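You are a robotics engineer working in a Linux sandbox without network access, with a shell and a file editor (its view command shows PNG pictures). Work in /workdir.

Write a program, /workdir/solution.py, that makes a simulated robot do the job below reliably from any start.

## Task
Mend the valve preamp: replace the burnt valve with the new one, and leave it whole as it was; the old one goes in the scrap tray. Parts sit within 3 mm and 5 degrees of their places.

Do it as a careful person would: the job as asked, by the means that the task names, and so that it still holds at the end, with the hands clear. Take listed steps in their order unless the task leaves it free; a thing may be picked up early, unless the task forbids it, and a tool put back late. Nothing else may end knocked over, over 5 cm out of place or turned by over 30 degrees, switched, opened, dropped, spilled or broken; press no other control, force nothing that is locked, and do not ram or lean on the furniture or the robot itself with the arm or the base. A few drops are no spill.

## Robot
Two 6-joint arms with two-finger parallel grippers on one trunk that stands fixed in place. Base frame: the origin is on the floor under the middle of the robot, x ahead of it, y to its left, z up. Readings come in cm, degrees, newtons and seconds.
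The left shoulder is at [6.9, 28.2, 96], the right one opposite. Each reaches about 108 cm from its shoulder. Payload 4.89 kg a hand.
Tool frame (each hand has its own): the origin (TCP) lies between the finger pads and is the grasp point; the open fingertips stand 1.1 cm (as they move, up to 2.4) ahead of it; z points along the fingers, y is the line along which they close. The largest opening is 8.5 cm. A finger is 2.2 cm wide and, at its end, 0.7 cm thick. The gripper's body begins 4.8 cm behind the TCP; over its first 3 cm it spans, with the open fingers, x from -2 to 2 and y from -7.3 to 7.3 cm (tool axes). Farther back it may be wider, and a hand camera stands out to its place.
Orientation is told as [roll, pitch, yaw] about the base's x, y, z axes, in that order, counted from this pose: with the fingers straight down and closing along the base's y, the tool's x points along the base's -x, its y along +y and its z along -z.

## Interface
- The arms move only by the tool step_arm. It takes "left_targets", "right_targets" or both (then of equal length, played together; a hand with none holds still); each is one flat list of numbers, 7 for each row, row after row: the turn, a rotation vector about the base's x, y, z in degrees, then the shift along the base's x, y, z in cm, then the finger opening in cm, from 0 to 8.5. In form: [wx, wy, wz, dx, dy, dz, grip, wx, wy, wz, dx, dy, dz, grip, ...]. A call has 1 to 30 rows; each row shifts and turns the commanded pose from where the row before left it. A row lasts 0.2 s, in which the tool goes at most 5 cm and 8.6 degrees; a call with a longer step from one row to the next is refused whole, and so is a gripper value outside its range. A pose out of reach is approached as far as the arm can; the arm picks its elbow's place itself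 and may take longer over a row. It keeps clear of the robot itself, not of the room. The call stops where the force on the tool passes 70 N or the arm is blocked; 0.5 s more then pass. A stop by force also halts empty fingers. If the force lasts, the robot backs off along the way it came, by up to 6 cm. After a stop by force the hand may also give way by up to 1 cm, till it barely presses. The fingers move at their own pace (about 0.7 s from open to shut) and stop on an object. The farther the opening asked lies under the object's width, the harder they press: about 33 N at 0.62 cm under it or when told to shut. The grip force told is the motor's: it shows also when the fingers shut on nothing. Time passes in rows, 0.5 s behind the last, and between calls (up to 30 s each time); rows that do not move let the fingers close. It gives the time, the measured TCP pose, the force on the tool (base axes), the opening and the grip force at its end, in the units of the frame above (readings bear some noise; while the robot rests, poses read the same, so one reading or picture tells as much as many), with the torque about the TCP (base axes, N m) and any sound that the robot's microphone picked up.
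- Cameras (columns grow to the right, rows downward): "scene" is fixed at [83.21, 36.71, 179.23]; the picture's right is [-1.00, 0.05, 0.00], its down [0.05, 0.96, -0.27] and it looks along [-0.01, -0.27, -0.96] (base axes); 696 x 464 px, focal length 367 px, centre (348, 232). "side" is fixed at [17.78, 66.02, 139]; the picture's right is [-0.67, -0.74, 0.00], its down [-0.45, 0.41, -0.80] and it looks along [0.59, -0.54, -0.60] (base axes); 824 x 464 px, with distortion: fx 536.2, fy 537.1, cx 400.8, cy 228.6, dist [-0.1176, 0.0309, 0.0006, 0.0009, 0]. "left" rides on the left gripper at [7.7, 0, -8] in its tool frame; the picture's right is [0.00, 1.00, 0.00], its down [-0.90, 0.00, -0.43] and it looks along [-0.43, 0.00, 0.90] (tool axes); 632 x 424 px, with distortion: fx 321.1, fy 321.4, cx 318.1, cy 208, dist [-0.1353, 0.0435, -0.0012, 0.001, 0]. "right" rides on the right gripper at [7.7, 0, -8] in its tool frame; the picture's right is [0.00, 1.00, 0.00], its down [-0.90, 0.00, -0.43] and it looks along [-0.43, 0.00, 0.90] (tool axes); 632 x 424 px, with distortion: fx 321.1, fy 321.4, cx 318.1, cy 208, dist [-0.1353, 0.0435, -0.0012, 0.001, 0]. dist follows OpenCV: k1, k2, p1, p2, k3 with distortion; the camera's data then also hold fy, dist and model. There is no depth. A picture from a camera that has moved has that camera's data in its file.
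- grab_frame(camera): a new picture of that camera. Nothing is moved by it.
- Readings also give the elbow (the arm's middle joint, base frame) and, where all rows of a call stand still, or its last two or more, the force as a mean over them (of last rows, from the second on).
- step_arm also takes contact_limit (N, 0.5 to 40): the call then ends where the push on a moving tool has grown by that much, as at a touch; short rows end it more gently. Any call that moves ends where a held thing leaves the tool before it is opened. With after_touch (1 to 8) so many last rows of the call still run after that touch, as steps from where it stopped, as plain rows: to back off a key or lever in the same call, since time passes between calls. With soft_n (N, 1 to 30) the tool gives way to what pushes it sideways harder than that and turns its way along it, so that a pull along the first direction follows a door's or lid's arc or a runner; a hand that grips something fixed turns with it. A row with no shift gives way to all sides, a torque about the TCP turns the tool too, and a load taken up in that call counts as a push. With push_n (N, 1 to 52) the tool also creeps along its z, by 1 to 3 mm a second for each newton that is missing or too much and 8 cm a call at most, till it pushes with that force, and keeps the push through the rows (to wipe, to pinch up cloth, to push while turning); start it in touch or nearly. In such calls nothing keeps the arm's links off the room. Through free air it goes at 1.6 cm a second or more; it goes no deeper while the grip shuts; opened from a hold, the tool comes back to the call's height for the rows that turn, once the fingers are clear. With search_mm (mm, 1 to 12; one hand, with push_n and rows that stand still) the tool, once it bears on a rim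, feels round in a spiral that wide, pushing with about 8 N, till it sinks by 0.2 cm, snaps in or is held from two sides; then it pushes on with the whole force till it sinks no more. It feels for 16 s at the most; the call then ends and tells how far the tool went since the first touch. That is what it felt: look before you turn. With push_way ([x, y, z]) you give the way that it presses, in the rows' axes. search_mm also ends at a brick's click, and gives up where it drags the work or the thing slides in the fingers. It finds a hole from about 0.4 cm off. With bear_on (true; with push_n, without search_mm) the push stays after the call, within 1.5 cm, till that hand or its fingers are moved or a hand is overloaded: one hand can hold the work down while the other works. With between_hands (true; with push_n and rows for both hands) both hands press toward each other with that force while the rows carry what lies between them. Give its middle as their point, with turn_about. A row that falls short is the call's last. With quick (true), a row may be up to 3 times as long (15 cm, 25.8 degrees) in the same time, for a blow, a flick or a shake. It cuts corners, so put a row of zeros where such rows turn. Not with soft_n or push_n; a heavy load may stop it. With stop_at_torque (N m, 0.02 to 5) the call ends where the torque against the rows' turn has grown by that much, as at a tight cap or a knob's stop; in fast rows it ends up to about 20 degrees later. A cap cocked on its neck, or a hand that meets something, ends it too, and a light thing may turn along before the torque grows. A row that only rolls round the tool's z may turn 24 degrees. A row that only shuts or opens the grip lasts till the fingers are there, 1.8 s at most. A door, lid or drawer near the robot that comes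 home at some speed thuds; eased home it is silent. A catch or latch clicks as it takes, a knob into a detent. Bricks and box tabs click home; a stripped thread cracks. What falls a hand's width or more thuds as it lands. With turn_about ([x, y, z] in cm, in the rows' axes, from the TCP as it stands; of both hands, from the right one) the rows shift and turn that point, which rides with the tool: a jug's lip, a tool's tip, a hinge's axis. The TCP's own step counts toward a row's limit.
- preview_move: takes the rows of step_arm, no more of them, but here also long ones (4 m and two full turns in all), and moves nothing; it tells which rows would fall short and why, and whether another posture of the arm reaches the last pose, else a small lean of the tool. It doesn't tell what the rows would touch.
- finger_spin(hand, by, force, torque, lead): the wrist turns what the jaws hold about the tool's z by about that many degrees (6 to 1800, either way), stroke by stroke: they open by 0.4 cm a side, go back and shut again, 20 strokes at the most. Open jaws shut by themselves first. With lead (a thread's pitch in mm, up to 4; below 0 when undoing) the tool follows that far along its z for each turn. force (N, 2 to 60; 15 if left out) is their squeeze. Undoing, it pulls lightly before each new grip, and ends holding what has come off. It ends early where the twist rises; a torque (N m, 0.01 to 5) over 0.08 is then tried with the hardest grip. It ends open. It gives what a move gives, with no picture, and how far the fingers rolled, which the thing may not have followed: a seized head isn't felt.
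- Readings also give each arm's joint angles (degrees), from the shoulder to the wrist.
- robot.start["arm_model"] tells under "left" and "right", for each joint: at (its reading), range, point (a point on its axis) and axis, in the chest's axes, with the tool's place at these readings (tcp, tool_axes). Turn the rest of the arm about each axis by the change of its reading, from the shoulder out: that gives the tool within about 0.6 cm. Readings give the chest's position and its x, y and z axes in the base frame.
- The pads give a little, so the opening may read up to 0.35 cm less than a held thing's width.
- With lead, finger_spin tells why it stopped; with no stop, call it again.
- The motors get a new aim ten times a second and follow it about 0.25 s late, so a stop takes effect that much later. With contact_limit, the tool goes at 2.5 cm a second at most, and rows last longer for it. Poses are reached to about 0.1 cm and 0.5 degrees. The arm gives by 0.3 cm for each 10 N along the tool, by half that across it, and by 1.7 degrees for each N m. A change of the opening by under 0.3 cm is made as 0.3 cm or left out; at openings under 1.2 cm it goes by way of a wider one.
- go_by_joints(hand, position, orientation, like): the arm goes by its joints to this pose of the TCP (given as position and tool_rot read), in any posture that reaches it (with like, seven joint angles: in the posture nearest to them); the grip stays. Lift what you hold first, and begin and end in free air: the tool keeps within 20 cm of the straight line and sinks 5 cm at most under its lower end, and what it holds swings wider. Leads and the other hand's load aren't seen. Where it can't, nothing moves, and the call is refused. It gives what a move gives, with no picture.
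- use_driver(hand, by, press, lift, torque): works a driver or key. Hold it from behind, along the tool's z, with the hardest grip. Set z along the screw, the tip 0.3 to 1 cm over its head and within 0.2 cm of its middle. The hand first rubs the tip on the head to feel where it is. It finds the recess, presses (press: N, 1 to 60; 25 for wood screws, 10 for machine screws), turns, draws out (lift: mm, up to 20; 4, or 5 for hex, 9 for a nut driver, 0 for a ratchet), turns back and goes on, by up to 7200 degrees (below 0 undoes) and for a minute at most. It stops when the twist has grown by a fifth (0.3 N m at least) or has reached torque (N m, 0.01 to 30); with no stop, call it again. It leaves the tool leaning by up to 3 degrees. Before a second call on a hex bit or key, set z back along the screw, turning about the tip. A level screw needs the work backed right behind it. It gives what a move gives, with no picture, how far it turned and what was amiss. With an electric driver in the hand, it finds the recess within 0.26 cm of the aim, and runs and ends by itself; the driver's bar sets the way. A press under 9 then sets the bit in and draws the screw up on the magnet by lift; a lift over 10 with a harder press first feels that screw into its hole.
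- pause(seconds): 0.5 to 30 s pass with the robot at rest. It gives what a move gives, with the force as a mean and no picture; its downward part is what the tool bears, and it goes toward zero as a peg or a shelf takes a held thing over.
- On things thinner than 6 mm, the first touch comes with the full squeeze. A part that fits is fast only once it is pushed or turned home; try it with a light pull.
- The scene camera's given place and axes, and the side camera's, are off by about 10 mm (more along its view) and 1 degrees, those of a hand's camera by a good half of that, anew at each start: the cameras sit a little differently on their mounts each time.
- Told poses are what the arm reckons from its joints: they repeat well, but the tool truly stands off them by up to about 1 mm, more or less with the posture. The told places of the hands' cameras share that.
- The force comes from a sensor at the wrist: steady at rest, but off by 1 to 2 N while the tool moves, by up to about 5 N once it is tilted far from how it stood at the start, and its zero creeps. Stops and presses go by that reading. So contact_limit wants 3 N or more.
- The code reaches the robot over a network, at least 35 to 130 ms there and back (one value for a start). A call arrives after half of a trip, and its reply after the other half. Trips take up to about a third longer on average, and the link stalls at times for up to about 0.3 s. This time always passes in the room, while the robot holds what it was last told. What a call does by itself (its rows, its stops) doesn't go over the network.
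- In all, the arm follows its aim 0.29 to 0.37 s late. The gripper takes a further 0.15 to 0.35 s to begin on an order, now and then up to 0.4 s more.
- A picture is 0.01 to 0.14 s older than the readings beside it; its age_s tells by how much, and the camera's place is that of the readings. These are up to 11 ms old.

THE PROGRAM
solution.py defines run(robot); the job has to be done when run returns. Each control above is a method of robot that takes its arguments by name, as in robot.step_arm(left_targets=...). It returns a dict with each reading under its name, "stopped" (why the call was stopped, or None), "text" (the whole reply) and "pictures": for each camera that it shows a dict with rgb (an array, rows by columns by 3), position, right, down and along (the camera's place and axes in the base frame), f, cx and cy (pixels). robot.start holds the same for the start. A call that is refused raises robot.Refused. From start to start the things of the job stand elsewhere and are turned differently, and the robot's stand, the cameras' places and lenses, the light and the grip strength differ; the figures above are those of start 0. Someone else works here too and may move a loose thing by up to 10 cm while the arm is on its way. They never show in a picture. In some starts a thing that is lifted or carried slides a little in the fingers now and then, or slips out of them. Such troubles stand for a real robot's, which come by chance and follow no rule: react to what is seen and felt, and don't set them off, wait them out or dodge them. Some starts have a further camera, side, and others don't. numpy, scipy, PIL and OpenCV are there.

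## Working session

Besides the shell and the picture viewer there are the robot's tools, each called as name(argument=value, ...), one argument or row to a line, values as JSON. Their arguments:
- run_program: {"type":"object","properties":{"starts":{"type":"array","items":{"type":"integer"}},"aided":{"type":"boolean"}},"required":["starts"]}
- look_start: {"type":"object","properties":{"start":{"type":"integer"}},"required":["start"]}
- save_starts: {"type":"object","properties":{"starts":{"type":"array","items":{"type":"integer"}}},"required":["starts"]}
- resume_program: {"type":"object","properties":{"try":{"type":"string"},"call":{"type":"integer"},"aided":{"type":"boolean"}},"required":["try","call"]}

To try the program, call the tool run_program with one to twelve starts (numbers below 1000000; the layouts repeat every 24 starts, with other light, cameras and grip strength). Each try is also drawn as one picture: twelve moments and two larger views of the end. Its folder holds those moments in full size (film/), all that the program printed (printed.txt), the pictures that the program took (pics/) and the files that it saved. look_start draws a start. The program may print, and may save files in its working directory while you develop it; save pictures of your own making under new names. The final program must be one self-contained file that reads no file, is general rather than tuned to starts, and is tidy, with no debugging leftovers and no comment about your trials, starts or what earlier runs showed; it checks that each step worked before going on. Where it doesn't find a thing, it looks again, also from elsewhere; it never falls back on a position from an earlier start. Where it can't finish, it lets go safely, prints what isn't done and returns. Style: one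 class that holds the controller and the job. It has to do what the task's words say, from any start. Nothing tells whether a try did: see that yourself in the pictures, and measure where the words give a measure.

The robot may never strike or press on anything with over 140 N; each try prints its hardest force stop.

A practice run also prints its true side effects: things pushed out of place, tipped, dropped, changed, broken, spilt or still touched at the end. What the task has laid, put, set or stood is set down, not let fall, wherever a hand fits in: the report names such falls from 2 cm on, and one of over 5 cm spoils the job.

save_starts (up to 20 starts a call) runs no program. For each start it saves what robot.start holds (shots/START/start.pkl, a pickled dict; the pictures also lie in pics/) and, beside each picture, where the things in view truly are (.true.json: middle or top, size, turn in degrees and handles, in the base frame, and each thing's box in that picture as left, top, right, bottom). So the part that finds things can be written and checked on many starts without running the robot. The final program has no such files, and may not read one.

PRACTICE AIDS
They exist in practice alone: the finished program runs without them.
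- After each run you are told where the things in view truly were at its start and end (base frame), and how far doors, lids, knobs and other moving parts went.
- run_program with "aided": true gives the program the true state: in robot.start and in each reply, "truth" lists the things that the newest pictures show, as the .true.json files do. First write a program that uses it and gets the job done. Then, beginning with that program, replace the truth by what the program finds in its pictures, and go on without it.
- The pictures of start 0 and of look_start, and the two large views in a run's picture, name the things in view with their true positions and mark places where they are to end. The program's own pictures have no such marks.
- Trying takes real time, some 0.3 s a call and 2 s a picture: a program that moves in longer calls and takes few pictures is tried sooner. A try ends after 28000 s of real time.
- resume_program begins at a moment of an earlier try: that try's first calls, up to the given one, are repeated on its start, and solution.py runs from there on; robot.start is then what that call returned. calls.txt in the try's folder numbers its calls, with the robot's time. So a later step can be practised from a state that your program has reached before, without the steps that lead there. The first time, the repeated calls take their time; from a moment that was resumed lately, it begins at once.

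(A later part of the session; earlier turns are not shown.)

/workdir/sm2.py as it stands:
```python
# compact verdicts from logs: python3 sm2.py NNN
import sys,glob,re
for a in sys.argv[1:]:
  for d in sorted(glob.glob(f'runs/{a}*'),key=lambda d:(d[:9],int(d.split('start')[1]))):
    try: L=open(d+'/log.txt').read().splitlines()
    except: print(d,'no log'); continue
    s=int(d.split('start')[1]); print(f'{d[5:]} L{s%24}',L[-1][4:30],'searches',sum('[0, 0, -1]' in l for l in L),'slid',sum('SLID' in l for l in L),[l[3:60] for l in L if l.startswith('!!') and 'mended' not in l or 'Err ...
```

```bash
cd /workdir && python3 sm2.py 025; grep -v "#[0-9]* t" runs/025_start95/log.txt | sed -n '/grip new/,/grip shield/p' | cut -c1-150; echo; grep -v "#[0-9]* t" runs/025_start93/log.txt | cut -c1-130 | grep -v "hold\|give\|press"
```

```text
025_start63 L15 t 558.2 calls 257 MB 302 searches 1 slid 0 ['new valve: the fingers did not get round it']
025_start84 L12 t 526.9 calls 236 MB 303 searches 1 slid 0 []
025_start88 L16 t 516.1 calls 251 MB 299 searches 2 slid 0 []
025_start89 L17 t 505.1 calls 232 MB 309 searches 1 slid 0 []
025_start90 L18 t 486.5 calls 246 MB 300 searches 1 slid 0 []
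025_start91 L19 t 501.6 calls 252 MB 299 searches 2 slid 0 ['new valve: the fingers did not get round it']
025_start92 L20 t 511.6 calls 246 MB 309 searches 1 slid 0 []
025_start93 L21 t 661.3 calls 311 MB 314 searches 1 slid 0 []
025_start94 L22 t 488.8 calls 246 MB 313 searches 1 slid 0 []
025_start95 L23 t 686.7 calls 315 MB 301 searches 4 slid 0 ['new valve: it has moved', 'new valve: the new valve is not where it was', 'new valve: it slipped out of the fingers']
 grip new valve #126 None 2.7s
 grip new valve #126 right tilt 110 cam down open 3.7 cost 1.6/8.7 at [96.25  0.97 74.11] 4.2s
   confirm new valve v25 0.38 [0.9  0.16 0.  ] err [0.77 0.08 0.05] tilt 90/90
!! new valve: it has moved
 grip new valve #129 None 1.5s
 grip new valve #129 left tilt 110 cam down open 3.7 cost 2.2/10.2 at [96.4   1.59 74.11] 2.5s
   confirm new valve v26 0.23 None err [0.77 0.08 0.05] tilt 90/90
!! new valve: the new valve is not where it was
 find new valve #135
   measure new valve v30 0.44 True [96.53  1.53 72.72] err [-0.57  0.13  0.72] tilt 94/90
   measure new valve v30 0.43 True [96.37  1.56 72.83] err [-0.73  0.16  0.83] tilt 92/90
   measure new valve v30 0.15 True [97.55 -0.38 73.5 ] err [ 0.45 -1.78  1.5 ] tilt 20/90
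   measure new valve v30 0.41 True [96.52  1.53 72.73] err [-0.58  0.13  0.73] tilt 94/90
 grip new valve #150 left tilt 110 cam up open 3.7 cost 0.6/8.4 at [95.97  1.72 74.58] 2.1s
   confirm new valve v32 0.5 [ 0.55 -0.15  0.  ] err [-0.02 -0.02  0.72] tilt 94/90
!! new valve: it slipped out of the fingers
 find new valve #160
   measure new valve v36 0.49 True [97.21  0.58 72.59] err [-0.39  0.28  0.49] tilt 93/90
   measure new valve v36 0.48 True [97.2   0.58 72.59] err [-0.4   0.28  0.49] tilt 93/90
   measure new valve v36 0.49 True [97.06  0.68 72.68] err [-0.54  0.38  0.58] tilt 91/90
   measure new valve v36 0.16 True [98.52 -0.86 73.16] err [ 0.92 -1.16  1.06] tilt 17/90
 grip new valve #176 right tilt 100 cam up open 3.7 cost 2.2/11.0 at [97.09 -0.29 74.42] 2.1s
   confirm new valve v38 0.55 [ 0.34 -0.24  0.  ] err [-0.06  0.04  0.49] tilt 93/90
   hold new valve v39 0.55 0.32 0.39  err [0.13 0.09 0.67] tilt 90/86
   give [72.55  6.95 74.05] tilt 10
   confirm new valve v40 0.6 [0.18 0.16 0.  ] err [0.19 0.15 0.05] tilt 90/90
 grip new valve #200 left tilt 45 cam up open 3.7 cost 0.2/2.7 at [71.72  6.27 73.72] 1.4s
   confirm new valve v41 0.56 [ 0.05 -0.01  0.  ] err [0.24 0.14 0.05] tilt 90/90
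   hold new valve v42 0.56 0.47 0.48  err [-0.01 -0.13 -0.27] tilt 0/2
   give [80.78  3.17 80.67] tilt 45
   press [82.1   4.19 84.39]
 grip shield #240 left tilt 0 cam down open 4.5 cost 0.0/1.6 at [74.03 25.73 76.65] 0.7s

calibrate 0.82 [77.21  6.39 70.98] -45.1
 find scrap tray #44
   measure scrap tray v14 0.84 False [57.57 -2.13 72.28] err [-0.13  0.17 -0.02] tilt 0/0
 find new valve #50
   measure new valve v16 0.32 False [71.98 -8.24 72.03] err [0.08 0.36 0.03] tilt 90/90
   measure new valve v18 0.17 False [94.99 -6.97 72.03] err [23.09  1.63  0.03] tilt 90/90
   measure new valve v20 0.23 True [67.22 -8.55 71.93] err [-4.68  0.05 -0.07] tilt 80/90
   measure new valve v25 0.21 True [ 69.62 -11.34  71.69] err [-2.28 -2.74 -0.31] tilt 75/90
   measure new valve v27 0.22 False [ 64.22 -11.2   72.03] err [-7.68 -2.6   0.03] tilt 90/90
   measure new valve v29 0.08 True [81.6  37.55 72.85] err [ 9.7  46.15  0.85] tilt 74/90
   measure new valve v34 0.35 True [71.97 -8.47 71.74] err [ 0.07  0.13 -0.26] tilt 78/90
 grip cage #118 right tilt 0 cam down open 6.8 cost 0.0/0.2 at [75.09  8.51 81.73] 0.2s
   confirm cage v37 0.46 [-0.33  0.25  0.  ] err [-0.32  0.24 -0.02] tilt 0/0
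 socket 0
 grip shield #143 left tilt 0 cam down open 4.5 cost 0.0/1.5 at [71.69  5.12 81.43] 0.5s
   confirm shield v40 0.64 [0.09 0.   0.  ] err [ 0.2   0.09 -0.02] tilt 0/0
 grip burnt valve #162 left tilt 60 cam down open 3.7 cost 1.3/4.5 at [69.63  4.85 80.18] 2.8s
   confirm scrap tray v41 0.56 [ 0.18 -0.08  0.  ] err [ 0.05  0.09 -0.02] tilt 0/0
   confirm burnt valve v42 0.65 [-0.07 -0.7   0.  ] err [ 0.08  0.09 -0.07] tilt 90/90
 grip new valve #181 right tilt 80 cam up open 3.7 cost 1.4/4.9 at [72.03 -8.41 73.78] 1.6s
   confirm new valve v43 0.42 [ 0.05 -0.06  0.  ] err [ 0.12  0.07 -0.26] tilt 78/90
   confirm new valve v45 0.55 [-0.09 -0.07  0.  ] err [-0.09  0.02 -0.07] tilt 90/90
 grip new valve #204 left tilt 45 cam up open 3.7 cost 0.2/2.6 at [67.65 16.14 73.7 ] 1.1s
   confirm new valve v46 0.58 [0.32 0.19 0.  ] err [ 0.23  0.21 -0.07] tilt 90/90
 grip shield #241 left tilt 0 cam down open 4.5 cost 0.0/1.5 at [81.5  25.89 76.63] 0.5s
   confirm shield v48 0.64 [-0.01  0.    0.  ] err [ 0.19  0.09 -0.02] tilt 0/0
 grip cage #272 right tilt 0 cam down open 6.8 cost 0.0/0.2 at [ 52.28 -15.26  76.93] 0.2s
   confirm cage v50 0.52 [0.   0.01 0.  ] err [-0.32  0.25 -0.02] tilt 0/0
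!! The preamp is mended.
end t 661.3 calls 311 MB 314
```

```bash
cd /workdir && ls && wc -l src/*.py dev.py
```

```text
base.py
dev.py
dev1.py
e1.py
e2.py
e3.py
e4.py
e5.py
e6.py
ed.py
ex.py
mapv.py
mont.py
off.py
pics
py
runs
shots
show.py
sm.py
sm2.py
solution.py
src
src_ok1
src_ok2
src_ok3
start0
t
tab.py
v
vm.py
  269 src/00_head.py
  249 src/10_arm.py
  103 src/20_cam.py
  135 src/25_fit.py
   98 src/30_survey.py
   80 src/35_map.py
  161 src/40_find.py
  137 src/50_plan.py
  287 src/60_hand.py
   63 dev.py
 1582 total
```

```bash
cd /workdir && cat src/00_head.py src/10_arm.py src/20_cam.py
```

```text
"""Mend the valve preamp: take off cage and shield, swap the burnt valve, put both back.

Lengths are in cm, angles in degrees, poses are 4 x 4 matrices in the base frame.
A part's own frame has its origin in the middle of its foot and its z toward its top.
"""
from contextlib import suppress
from itertools import compress, product
from types import SimpleNamespace

import cv2
import numpy as np
from scipy import ndimage
from scipy.optimize import least_squares
from scipy.spatial.transform import Rotation

HANDS = ("left", "right")
X, Y, Z = np.eye(3)
TOOL_DOWN = np.diag([-1.0, 1.0, -1.0])
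OPEN = 8.5
JOINT_STEP = np.array([2.2, 2.2, 4, 7, 7, 7.5])     # about one row's worth of each joint
TRUNK_ROOM = 24.0           # how far the wrist keeps from the robot's own middle
HOVER = 6.0                 # how far over a grasp the hand stops to look
PUT_HOVER = 4.0             # the same over a place on the desk or in the tray
TRIES = 8
HARDEST_PUSH = 36.0
MATCH = 0.33                # an outline that scores less in close views is not the part's

USUAL_DESK_HEIGHT = 71.0    # only a first guess: the height is measured
MAP_STEP = 0.3
MAP_LEVELS = np.array([0.3, 0.7, 1.1, 1.5, 2, 2.6, 3.3, 4.2, 5.3, 6.6, 8, 10, 12, 14, 16, 18, 21])
TALLEST = MAP_LEVELS[-1]    # what has not been seen counts as this high

# The preamp's frame lies on the desk under its middle; x runs from its front to its back.
DECK = np.array([13.9, 21.9, 4.8])
SOCKETS = np.array([[-3.0, y, DECK[2]] for y in (-4.8, 0.0, 4.8)])
SOCKET_RADIUS, SOCKET_HEIGHT = 1.15, 0.9
SOCKET_DEPTH = 0.55         # how far the pins drop in before they have to be pushed
VALVE_SEAT = 0.2            # height of a seated valve's pin tips over the deck
CAGE = np.array([5.2, 17.4, 7.8])
CAGE_BARS = np.arange(-7.8, 6.7, 1.2)
SHIELD = np.array([2.9, 2.9, 6.6])
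SHIELD_BORE = 0.81
VALVE = np.array([2.1, 2.1, 6.0])
TRAY = np.array([9.0, 11.0, 2.6])
TRAY_FLOOR = 0.4


def unit(v):
    v = np.asarray(v, float)
    return v / np.maximum(np.linalg.norm(v, axis=-1, keepdims=True), 1e-9)


def turn(axis, degrees):
    """Rotation matrices about an axis."""
    return Rotation.from_rotvec(unit(axis) * np.radians(degrees)[..., None]).as_matrix()


def frame(position=(0, 0, 0), axes=np.eye(3)):
    position, axes = np.asarray(position, float), np.asarray(axes, float)
    pose = np.zeros(np.broadcast_shapes(position.shape[:-1], axes.shape[:-2]) + (4, 4))
    pose[..., :3, :3], pose[..., :3, 3], pose[..., 3, 3] = axes, position, 1
    return pose


def carry(pose, points):
    """Points of a frame (or of several frames), told in the frame around it."""
    return np.asarray(points, float) @ np.swapaxes(pose[..., :3, :3], -1, -2) + (
        pose[..., None, :3, 3] if pose.ndim > 2 else pose[:3, 3])


CAMERA = frame((7.71, 0, -8.07), turn(Y, -25.5) @ turn(Z, 90))    # a hand's camera in its tool frame


def shifted(pose, shift):
    return frame(shift) @ pose


def nudged(pose, change):
    """The pose after a small shift and turn in its own axes."""
    return pose @ frame(change[:3], Rotation.from_rotvec(change[3:], degrees=True).as_matrix())


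def heading(v):
    return np.degrees(np.arctan2(v[..., 1], v[..., 0]))


def is_lying(pose):
    return abs(pose[2, 2]) < 0.7


def outline_at(thing, pose):
    return thing.lying_outline if is_lying(pose) else thing.outline


def angle_between(a, b):
    return np.degrees(np.arccos(np.clip(np.sum(unit(a) * unit(b), axis=-1), -1, 1)))


def box(pose, size, middle=None):
    """A box that stands on the pose's origin, unless its middle is given."""
    middle = (0, 0, size[2] / 2) if middle is None else middle
    return SimpleNamespace(pose=pose @ frame(middle), half=np.array(size) / 2, round=False)


def cylinder(pose, radius, length):
    return SimpleNamespace(pose=pose @ frame((0, 0, length / 2)),
                           half=np.array([radius, radius, length / 2]), round=True)


def distance_to(solid, points):
    """Signed distance of points from a box or cylinder."""
    x, y, z = np.moveaxis(np.abs((points - solid.pose[:3, 3]) @ solid.pose[:3, :3]), -1, 0)
    if solid.round:
        gaps = np.hypot(x, y) - solid.half[0], z - solid.half[2]
    else:
        gaps = x - solid.half[0], y - solid.half[1], z - solid.half[2]
    return np.sqrt(sum(np.maximum(g, 0) ** 2 for g in gaps)) + np.minimum(np.maximum.reduce(gaps), 0)


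def hides(solid, points, eye, margin=-0.2):
    """Whether a solid, taken as a box with a margin, stands between points and an eye."""
    start, end = ((at - solid.pose[:3, 3]) @ solid.pose[:3, :3] for at in (points, eye))
    near, far = ((side * (solid.half + margin) - start) / (end - start + 1e-9) for side in (-1, 1))
    return np.maximum(np.minimum(near, far).max(axis=-1), 0) < np.maximum(near, far).min(axis=-1)


def facing(poses, point):
    """Poses of a round thing, spun about its axis till x looks toward a point."""
    axis = poses[..., :3, 2]
    side = unit(np.cross(axis, point - poses[..., :3, 3]))
    return frame(poses[..., :3, 3], np.stack([np.cross(side, axis), side, axis], -1))


# An outline has a row for each of its points: place, direction, outward, and the radius by which
# a rounded edge bulges from that place.

def edge(a, b, outward=Z, rounding=0.0, step=0.4):
    a, b = np.asarray(a, float), np.asarray(b, float)
    count = max(2, int(np.linalg.norm(b - a) / step))
    return np.array([[*(a + (i + 0.5) / count * (b - a)), *unit(b - a), *outward, rounding] for i in range(count)])


def arc(middle, radius, count, span=360):
    """A level circle, or the part of it that faces +x."""
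    spokes = turn(Z, ((np.arange(count) + 0.5) / count - 0.5) * span) @ X
    return np.hstack([middle + radius * spokes, np.cross(Z, spokes), spokes, np.zeros((count, 1))])


def rectangle(middle, size, rounding=0.0, step=0.4):
    """The edges round the top of a box, without its corners."""
    half = np.array([size[0] / 2 - rounding, size[1] / 2 - rounding, 0])
    corners = [middle + half * (x, y, 0) - rounding * Z for x, y in ((1, 1), (-1, 1), (-1, -1), (1, -1))]
    return np.vstack([edge(a + 0.08 * (b - a), b - 0.08 * (b - a), unit(np.cross(b - a, Z)) + Z, rounding, step)
                      for a, b in zip(corners, corners[1:] + corners[:1])])


def flanks(low, high, radius, step):
    """The two sides of a cylinder that is seen from +x."""
    return np.vstack([edge(low * Z, high * Z, side * Y, radius, step) for side in (-1, 1)])


def dome(height, radius):
    spokes = turn(X, np.linspace(-100, 100, 11)) @ Z
    return np.hstack([np.tile(height * Z, (11, 1)), np.cross(X, spokes), spokes, np.full((11, 1), radius)])


def clear_valve_outline():
    """Pins, two mica discs with the plate between them, and the silvered dome."""
    return np.vstack([flanks(0.15, 1.3, 0.58, 0.28), arc(1.78 * Z, 0.88, 9, 190), flanks(2.2, 3.3, 0.62, 0.36),
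                      arc(3.85 * Z, 0.88, 9, 190), arc(4.41 * Z, 0.97, 7, 150), dome(4.79, 1.02)])


def burnt_valve_outline():
    """Pins, and glass too dark to see through."""
    pins = [edge((0.4, y, 0.1), (0.4, y, 0.6), step=0.18) for y in (-0.59, -0.09, 0.09, 0.59)]
    return np.vstack(pins + [arc(0.76 * Z, 0.92, 7, 170), flanks(0.9, 4.4, 0.96, 0.45), arc(4.37 * Z, 0.96, 5, 140),
                             dome(4.75, 0.98)])


def shield_outline():
    top, radius = SHIELD[2] * Z, SHIELD[0] / 2
    return np.vstack([arc(top, radius, 18), arc(top, SHIELD_BORE, 16), flanks(0.3, 6.3, radius, 0.9),
                      arc(0 * Z, radius, 8, 170)])


def lying_shield_outline():
    """Seen from its side, the ring at its top would match any straight edge, so little of it is used."""
    top, radius = SHIELD[2] * Z, SHIELD[0] / 2
    return np.vstack([arc(top, radius, 7, 150), arc(top, SHIELD_BORE, 6), flanks(0.2, 6.4, radius, 0.44),
                      arc(0 * Z, radius, 7, 150)])


def cage_outline():
    """The frame and bars of the top, and the upright corners."""
    x, y, top = CAGE * (0.5, 0.5, 1) - (0.01, 0.02, 0.07)
    bars = np.concatenate([CAGE_BARS - 0.15, CAGE_BARS + 0.15])
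    return np.vstack([rectangle(top * Z, (2 * (x - inset), 2 * (y - inset)), step=0.9) for inset in (0, 0.26)]
                     + [edge((0.5 - x, at, top), (x - 0.5, at, top), step=1.3) for at in bars]
                     + [edge((i * x, j * y, 0.5), (i * x, j * y, top - 0.5), step=1.3)
                        for i, j in product((-1, 1), repeat=2)])


def lying_cage_outline():
    """The frame and the bars all round."""
    x, y, top = CAGE * (0.5, 0.5, 1) - (0.01, 0.02, 0.07)
    hoop = [(-x, 0.3), (-x, top), (x, top), (x, 0.3)]
    return np.vstack([rectangle(level * Z, (2 * x, 2 * y), step=0.9) for level in (0, top)]
                     + [edge((a, at, low), (b, at, high), step=2.4) for (a, low), (b, high) in zip(hoop, hoop[1:])
                        for at in (-y, y, *CAGE_BARS - 0.15, *CAGE_BARS + 0.15)])


def tray_outline():
    return np.vstack([rectangle(TRAY[2] * Z, TRAY - inset, step=0.7) for inset in (0.1, 0.7)])


def preamp_outline(shielded):
    """The edges that show sharply from all sides: deck, panel, shields, choke and capacitor."""
    return np.vstack([rectangle(DECK[2] * Z, DECK, 0.1), edge((-7, -10, 0.67), (-7, 10, 0.67), step=0.7),
                      rectangle((4.65, -2.04, 8.29), (3.15, 3.84)), arc((4.56, -7.81, 9.32), 1.28, 24)]
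                     + [arc(socket + SHIELD[2] * Z, radius, 24)
                        for socket, radius in product(shielded, (1.47, SHIELD_BORE))])


def preamp_solids(pose, opened=None):
    """The chassis and what stays on it: all shields, but for that of an opened socket."""
    deck = pose @ frame(DECK[2] * Z)
    return ([box(pose, DECK), box(deck @ frame((4.5, 5.5, 0)), (3.7, 6.1, 5.0)),
             box(deck @ frame((4.65, -2.04, 0)), (3.2, 3.9, 3.5)), cylinder(deck @ frame((4.56, -7.81, 0)), 1.3, 4.55)]
            + [box(deck @ frame((-3, y, 0)), (4.5, 0.7, 1.3)) for y in (-7.9, 7.9)]
            + [cylinder(pose @ frame(at), *((SOCKET_RADIUS, SOCKET_HEIGHT) if i == opened else (SHIELD[0] / 2, SHIELD[2])))
               for i, at in enumerate(SOCKETS)])


class ValveJob:
    """The controller of both arms and the job that it does."""

    def __init__(self, robot):
        self.robot = robot
        self.reply = robot.start
        self.arms = {hand: self.measure_arm(hand) for hand in HANDS}
        self.opening = {hand: OPEN for hand in HANDS}
        self.mount = {camera: np.zeros(6) for camera in HANDS + ("scene",)}
        self.hold = None
        self.heard = ""
        self.failed = []
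        self.views = []
        self.desk = USUAL_DESK_HEIGHT
        self.amp = None
        self.socket = None
        self.fixed = []
        self.map = None
        self.cage = self.make_part("cage", CAGE, cage_outline(), lift=8.2, loose=0.3, press=4.3)
        self.shield = self.make_part("shield", SHIELD, shield_outline(), lift=7.8, loose=0.25, press=1.6)
        self.burnt = self.make_part("burnt valve", VALVE, burnt_valve_outline(), lift=3.0, lies=True)
        self.new = self.make_part("new valve", VALVE, clear_valve_outline(), lift=2.5, loose=0.1, press=0.0, lies=True)
        self.tray = self.make_part("scrap tray", TRAY, tray_outline())
        self.cage.lying_outline, self.shield.lying_outline = lying_cage_outline(), lying_shield_outline()
        self.parts = self.cage, self.shield, self.burnt, self.new, self.tray

    @staticmethod
    def make_part(name, size, outline, lift=0.0, loose=0.0, press=0.0, lies=False):
        """A loose thing.

        lift: how far over its seat it is clear of all; loose: how high it rests there before it is pushed home;
        press: the opening with which the fingertips push on its top; lies: whether it is laid down, not stood.
        Its pose is None while it is in a hand or lost, and then last tells where it was."""
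        return SimpleNamespace(name=name, size=size, outline=outline, lying_outline=outline, round=size[0] == size[1],
                               lift=lift, loose=loose, press=press, lies=lies,
                               pose=None, last=None, seat=None, seated=False, askew=False)

    # ------------------------------------------------------------------ kinematics

    def measure_arm(self, hand):
        """The link lengths and joint senses of one arm, from the robot's own model."""
        model = self.robot.start["arm_model"][hand]
        point, axis = np.array(model["point"]), np.array(model["axis"])
        across = axis[1]

        def in_plane(a, b):
            return np.linalg.norm(np.cross(point[b] - point[a], across))

        return SimpleNamespace(
            base=point[0] + self.robot.start["chest position"], sense=np.sign(axis[0][2]),
            upper=in_plane(1, 3), fore=in_plane(3, 4), side=(point[5] - point[0]) @ across,
            wrist=np.linalg.norm(np.cross(point[6] - point[5], axis[6])),
            tool=np.linalg.norm(np.cross(model["tcp"] - point[5], axis[5])))

    def joints_for(self, hand, poses):
        """Joint angles for tool poses, and how many degrees each stays inside the easy range."""
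        arm = self.arms[hand]
        tool_x, tool_z = poses[..., :3, 0], poses[..., :3, 2]
        wrist = poses[..., :3, 3] - arm.tool * tool_z - arm.base
        radius = np.maximum(np.hypot(wrist[..., 0], wrist[..., 1]), 20)
        swing = np.radians(heading(wrist)) - np.arcsin(arm.side / radius)
        out = np.stack([np.cos(swing), np.sin(swing), 0 * swing], -1)
        across = np.cross(Z, out)
        lean = np.arcsin(np.clip(np.sum(tool_z * across, -1), -1, 1))
        pitch = np.arctan2(-np.sum(tool_z * out, -1), -tool_z[..., 2])
        link = np.cos(pitch)[..., None] * out - np.sin(pitch)[..., None] * Z
        end = wrist - arm.wrist * link
        far, high = np.sum(end * out, -1), end[..., 2]
        stretch = (far ** 2 + high ** 2 - arm.upper ** 2 - arm.fore ** 2) / (2 * arm.upper * arm.fore)
        elbow = np.arccos(np.clip(stretch, -1, 1))
        shoulder = np.arctan2(far, high) - np.arctan2(arm.fore * np.sin(elbow),
                                                      arm.upper + arm.fore * np.cos(elbow))
        spin = np.arctan2(np.sum(np.cross(-link, tool_x) * tool_z, -1), np.sum(-link * tool_x, -1))
        joints = np.degrees(np.stack([swing, shoulder, elbow, pitch, lean, spin], -1))
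        bend = joints[..., 1] + joints[..., 2] - joints[..., 3]
        room = np.minimum.reduce([
            joints[..., 2] - 12, 150 - joints[..., 2], 100 - joints[..., 1], bend - 35, 225 - bend,
            72 - np.abs(joints[..., 4]), 171 - np.abs(joints[..., 5]),
            2 * (np.linalg.norm((end + arm.base)[..., :2], axis=-1) - TRUNK_ROOM)])
        return joints, room

    def arm_at(self, hand, joints):
        """The tool pose, and the points from elbow to wrist, for joint angles."""
        arm = self.arms[hand]
        swing, shoulder, elbow, pitch, lean, spin = np.moveaxis(np.radians(joints)[..., None], -2, 0)
        out = np.cos(swing) * X + np.sin(swing) * Y
< truncated lines 320-359 >
...x, pad + 2.5, tip - 5.1, 0.8])
            finger.append(knuckle + share * (np.array([x, 6.2, tip - 10.0, 0.8]) - knuckle))
        body = [(0, y, z, 2.0) for y, z in ((-1, -6.8), (1, -6.8), (-2.6, -8.5), (2.6, -8.5))]
        body += [(0, 0, z, 4.1) for z in (-12.6, -16, -20)]
        body += [(8.2, y, -10, 2.2) for y in (-0.8, 0.8)] + [(5.5, 0, -11.8, 1.2)]
        body += [(-4.2, y, z, 1.6) for y, z in product((-0.7, 0.7), (-9.6, -11.3))]
        return np.vstack([finger, np.array(finger) * (1, -1, 1, 1), body])

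    def arm_balls(self, hand, poses, opening, load=()):
        """Middles and radii of the balls that fill arm, hand and load at each of the tool poses."""
        balls = np.vstack([self.hand_balls(opening), *load])
        chain = self.arm_at(hand, self.joints_for(hand, poses)[0])[1]
        links = [chain[:, i] + share * (chain[:, i + 1] - chain[:, i])
                 for i, shares in enumerate(((0, 0.3, 0.5, 0.7, 0.85), (-0.25, 0, 0.5), (-0.2, 0, 0.5, 1)))
                 for share in shares]
        return (np.concatenate([carry(poses, balls[:, :3]), np.stack(links, 1)], 1),
                np.concatenate([balls[:, 3], np.full(len(links), 5.2)]))

    @staticmethod
    def shape(part, pose=None):
        pose = part.pose if pose is None else pose
        return cylinder(pose, part.size[0] / 2, part.size[2]) if part.round else box(pose, part.size)

    def solids(self, without=()):
        """The shapes of the preamp and of the parts that stand or lie somewhere."""
        solids = list(self.fixed)
        for part in self.parts:
            if part.pose is None or any(part is other for other in without):
                continue
            if part is self.tray:
                solids += [box(part.pose @ frame(side * (TRAY / 2 - 0.25) * axis), np.where(axis, 0.5, TRAY))
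                           for side, axis in product((-1, 1), (X, Y))] + [box(part.pose, (*TRAY[:2], TRAY_FLOOR))]
            else:
                solids.append(self.shape(part))
        return solids

    def gaps(self, points, without=()):
        """Distance of points from the nearest thing that stands on the desk."""
        return np.minimum.reduce([self.clutter_distance(points)]
                                 + [distance_to(solid, points) for solid in self.solids(without)])

    def clearance(self, hand, poses, opening, without=(), load=()):
        """For each tool pose, the least gap between arm, hand or load and what is on the desk."""
        points, radii = self.arm_balls(hand, poses, opening, load)
        return np.minimum(self.gaps(points, without) - radii, 4 * (points[..., 2] - radii - self.desk)).min(axis=1)

    def between_arms(self, hand, poses):
        """For each tool pose, the gap to the other arm as it stands."""
        other = HANDS[hand == "left"]
        (ours, radii), (theirs, their_radii) = (self.arm_balls(name, at, OPEN)
                                                for name, at in ((hand, poses), (other, self.tool(other)[None])))
        apart = np.linalg.norm(ours[:, radii > 0.5, None] - theirs[0, their_radii > 0.5], axis=-1)
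        return (apart - radii[radii > 0.5, None] - their_radii[their_radii > 0.5]).min(axis=(1, 2))

    @staticmethod
    def body(part):
        """Middles of balls of about a centimetre's radius that fill a part."""
        ticks = [np.linspace(1.05 - size / 2, size / 2 - 1.05, int(np.ceil(size / 2.1))) for size in part.size]
        return np.array(list(product(*ticks))) + part.size[2] / 2 * Z

    def load(self, hand):
        """Balls in the tool frame that fill what the hand holds."""
        if self.hold is None or self.hold.hand != hand:
            return ()
        return [(*middle, 1.2) for middle in carry(np.linalg.inv(self.hold.pose), self.body(self.hold.part))]

    # ------------------------------------------------------------------ motion

    def take_in(self, reply):
        self.reply = reply
        self.heard += "".join(line for line in reply["text"].splitlines() if line.startswith("heard"))
        if self.hold is not None and self.width(self.hold.hand) < self.hold.width - 0.6:
            self.lose_hold()
            raise RuntimeError("it slipped out of the fingers")

    def send(self, hand, rows, **options):
        """Play rows of (turn, shift) with the hand's present opening; False if they were cut short."""
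        for first in range(0, len(rows), 30):
            flat = [float(v) for row in rows[first:first + 30] for v in (*row, self.opening[hand])]
            self.take_in(self.robot.step_arm(**{hand + "_targets": flat}, **options))
            if self.reply["stopped"]:
                return False
        return True

    def follow(self, hand, poses, pace=4.0, **options):
        """Move the tool through poses, in straight lines from each to the next."""
        rows, last = [], self.tool(hand)
        for pose in poses:
            twist = Rotation.from_matrix(pose[:3, :3] @ last[:3, :3].T).as_rotvec(degrees=True)
            shift = pose[:3, 3] - last[:3, 3]
            count = max(1, int(np.ceil(max(np.linalg.norm(twist) / 8.2, np.linalg.norm(shift) / pace))))
            rows += [np.concatenate([twist, shift]) / count] * count
            last = pose
        return self.send(hand, rows, **options)

    def set_opening(self, hand, opening):
        if opening != self.opening[hand]:
            self.opening[hand] = float(opening)
            self.send(hand, [np.zeros(6)])

    def rise(self, hand, height, pace=3.0):
        return self.follow(hand, [shifted(self.tool(hand), height * Z)], pace)

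    def lower(self, hand, height, limit, way=Z):
        """Go down along a line to a height, or till something is met twice at the same place; the height reached."""
        for _ in range(6):
            before = self.tool(hand)
            free = self.follow(hand, [shifted(before, (height - before[2, 3]) * way / way[2])], 0.25, contact_limit=limit)
            if free and self.tool(hand)[2, 3] > height + 0.5:
                self.failed.append(before)
                raise RuntimeError(f"the {hand} arm does not reach so far down")
            if free or before[2, 3] - self.tool(hand)[2, 3] < 0.08:
                break
        return self.tool(hand)[2, 3]

    def leg(self, hand, start, end):
        """Tool poses from one set of joint angles to another, three for each row."""
        return self.arm_at(hand, np.linspace(start, end, 1 + 3 * int(np.ceil(np.linalg.norm((end - start) / JOINT_STEP)))))[0]

    def climb(self, hand, pose, level):
        """Tool poses up to a level: straight up as far as the arm reaches, then on by the shoulder alone."""
        poses = shifted(pose, np.arange(0, max(level - pose[2, 3], 0) + 1, 1.2)[:, None] * Z)
        joints, room = self.joints_for(hand, poses)
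        last = np.cumprod(room[1:] > 0).sum()
        beyond = self.leg(hand, joints[last], joints[last] - (0, len(poses) - 1 - last, 0, 0, 0, 0))
        return np.concatenate([poses[:last + 1], beyond[1:]])

    def route(self, hand, goal):
        """Tool poses of a free way to the goal: up as far as need be, across evenly in the joints, and down.

        On the way across, the load has room to slide down in the fingers."""
        ends, width, load = (self.tool(hand), goal), self.width(hand), self.load(hand)
        for need, level in product((1.5, 0.5), np.arange(min(end[2, 3] for end in ends), self.desk + 52, 2.5)):
            up, down = (self.climb(hand, end, level) for end in ends)
            across = self.leg(hand, *self.joints_for(hand, np.stack([up[-1], down[-1]]))[0])
            gaps = [self.clearance(hand, poses, width, load=load) for poses in (up, down, across)]
            sag = self.clearance(hand, shifted(across, -2 * Z), width, load=load) if load and len(across) > 4 else gaps[2]
            if (min(gaps[2].min(), sag.min()) > need and all(gap.min() > min(need, gap[0] - 0.2) for gap in gaps[:2])
                    and self.between_arms(hand, across).min() > 3):
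                return [*up[:0:-3][::-1], *across[3::3], *down[::-1][3:-1:3], goal]
        return None

    def travel(self, hand, goal):
        """Go to a pose in free air; the other arm stands aside first."""
        self.stand_aside(HANDS[hand == "left"])
        self.go_round(hand, goal)

    def go_round(self, hand, goal):
        for _ in range(2):
            poses = self.route(hand, goal)
            if poses is None:
                raise RuntimeError(f"there is no free way for the {hand} arm")
            if self.follow(hand, poses):
                return
        raise RuntimeError(f"the {hand} arm was stopped on its way: {self.reply['stopped']}")

    def stand_aside(self, hand):
        rest = self.arm_at(hand, np.array([-22 * self.arms[hand].sense, 2, 90, 0, 0, 0], float))[0]
        if np.linalg.norm(rest[:3, 3] - self.tool(hand)[:3, 3]) > 2:
            self.go_round(hand, rest)

    # ------------------------------------------------------------------ pictures

    def snap(self, camera):
        self.take_in(self.robot.pause(seconds=0.6))
        picture = self.robot.grab_frame(camera=camera)["pictures"][camera]
        return self.view_of(camera, picture)

    def view_of(self, camera, picture):
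        axes = np.stack([picture["right"], picture["down"], picture["along"]], -1)
        told = frame(picture["position"], Rotation.from_matrix(axes).as_matrix())
        return SimpleNamespace(
            camera=camera, rgb=np.asarray(picture["rgb"], np.float32), told=told,
            focal=np.array([picture["f"], picture.get("fy", picture["f"])]),
            middle=np.array([picture["cx"], picture["cy"]]) - 0.5,
            dist=np.array(picture.get("dist", np.zeros(5)), float),
            tool=told @ np.linalg.inv(CAMERA) if camera in HANDS else None,
            opening=self.width(camera) if camera in HANDS else None)

    def eye(self, view):
        return nudged(view.told, self.mount[view.camera])

    def project(self, view, points, eye=None):
        """Pixels of points; those behind or far beside the camera land outside the picture."""
        eye = self.eye(view) if eye is None else eye
        local = (points - eye[:3, 3]) @ eye[:3, :3]
        x, y = np.moveaxis(np.clip(local[..., :2] / np.maximum(local[..., 2:], 1e-3), -2, 2), -1, 0)
        k1, k2, p1, p2, _ = view.dist
        r2 = x * x + y * y
        scale = 1 + k1 * r2 + k2 * r2 * r2
        return view.middle + view.focal * np.stack([x * scale + 2 * p1 * x * y + p2 * (r2 + 2 * x * x),
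                                                    y * scale + 2 * p2 * x * y + p1 * (r2 + 2 * y * y)], -1)

    @staticmethod
    def sample(image, pixels):
        """An image's values at pixels of any shape; nothing (zero) outside it."""
        flat = pixels.reshape(-1, 2).astype(np.float32)
        padded = np.resize(flat, (len(flat) // 512 + 1, 512, 2))
        values = cv2.remap(image, padded, None, cv2.INTER_LINEAR).reshape((-1,) + image.shape[2:])
        return values[:len(flat)].reshape(pixels.shape[:-1] + image.shape[2:])

    @staticmethod
    def ground(middle, reach, step, height):
        """A square grid of points at one height."""
        ticks = np.arange(-reach, reach + step / 2, step)
        return np.stack(np.meshgrid(middle[0] + ticks, middle[1] + ticks, [height], indexing="ij"), -1)[:, :, 0]

    def viewpoint(self, hand, target, distance, sight, spin=None, part=None):
        """A free tool pose from which the camera sees the target, about along the line of sight; a part, whole."""
        leans = [np.eye(3)] + [turn(turn(Z, way) @ X, tilt) for tilt, way in
                               product(range(10, 70, 10), range(0, 360, 30))]
        axes = (np.array(leans)[:, None] @ turn(Z, np.arange(0, 360, 15)) @ TOOL_DOWN).reshape(-1, 3, 3)
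        rays = axes @ unit([-0.36, 0, 0.93])
        poses = frame(target - distance * rays - axes @ CAMERA[:3, 3], axes)
        joints, room = self.joints_for(hand, poses)
        wish = self.joints_for(hand, self.tool(hand))[0][5] if spin is None else spin
        cost = (angle_between(rays, sight) + 0.15 * angle_between(axes[..., 2], -Z)
                + (0.06 if spin is None else 0.4) * np.abs(joints[:, 5] - wish))
        if part is not None:
            points, eyes = carry(part.pose, part.outline[::6, :3]), (target - distance * rays)[:, None]
            cost += 100 * np.any([hides(solid, points, eyes, 0.9) for solid in self.solids([part])], axis=0).mean(axis=1)
        order = [i for i in np.argsort(cost) if room[i] > 3]
        for first in range(0, len(order), 50):
            batch = poses[order[first:first + 50]]
            free = self.clearance(hand, batch, OPEN, load=self.load(hand)) > 2
            if free.any():
                return batch[np.argmax(free)]
        return None

    def look(self, hand, target, distance, sight=-Z, spin=None, part=None):
        for extra in (0, 4, 9, 15):
            pose = self.viewpoint(hand, np.asarray(target), distance + extra, sight, spin, part)
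            if pose is not None:
                self.travel(hand, pose)
                if self.hold is None:
                    self.set_opening(hand, OPEN)
                return self.snap(hand)
        raise RuntimeError(f"the {hand} hand has no view of {np.round(target)}")

    # ------------------------------------------------------------------ finding the preamp

    def spot_preamp(self, view):
        """The preamp's rough pose from one picture, by its cool-coloured deck and three bright rings."""
        step, red, blue = 0.5, view.rgb[..., 0], view.rgb[..., 2]
        cool = np.clip((np.log((blue + 8) / (red + 8)) + 0.26) / 0.22, 0, 1)
        bright = np.log(view.rgb.mean(axis=2) + 8)
        deck_grid = self.ground((70, 0), 70, step, self.desk + DECK[2])
        deck = self.sample(cool, self.project(view, deck_grid))
        tops = self.sample(bright, self.project(view, deck_grid + SHIELD[2] * Z))
        tops = np.clip(tops - cv2.GaussianBlur(tops, (0, 0), 5), -0.5, 0.5)
        patch, best = self.ground((0, 0), 17, step, 0)[..., :2], (-np.inf, None)
        for yaw in range(-180, 180, 4):
            local = patch @ turn(Z, yaw)[:2, :2]
            outside = np.max(np.abs(local) - DECK[:2] / 2, axis=-1)
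            rim, around = (outside < 0) & (outside > -1.6), (outside > 1.5) & (outside < 4)
            apart = np.min(np.linalg.norm(local[:, :, None] - SOCKETS[:, :2], axis=-1), axis=-1)
            ring, between = (apart > 0.7) & (apart < 1.5), (apart > 1.9) & (apart < 2.7)
            score = (cv2.filter2D(deck, -1, rim / rim.sum() - around / around.sum())
                     + ndimage.maximum_filter(cv2.filter2D(tops, -1, ring / ring.sum() - between / between.sum()), 3))
            if score.max() > best[0]:
                cell = np.unravel_index(np.argmax(score), score.shape)
                best = score.max(), frame(deck_grid[cell] - DECK[2] * Z, turn(Z, yaw))
        return best
```

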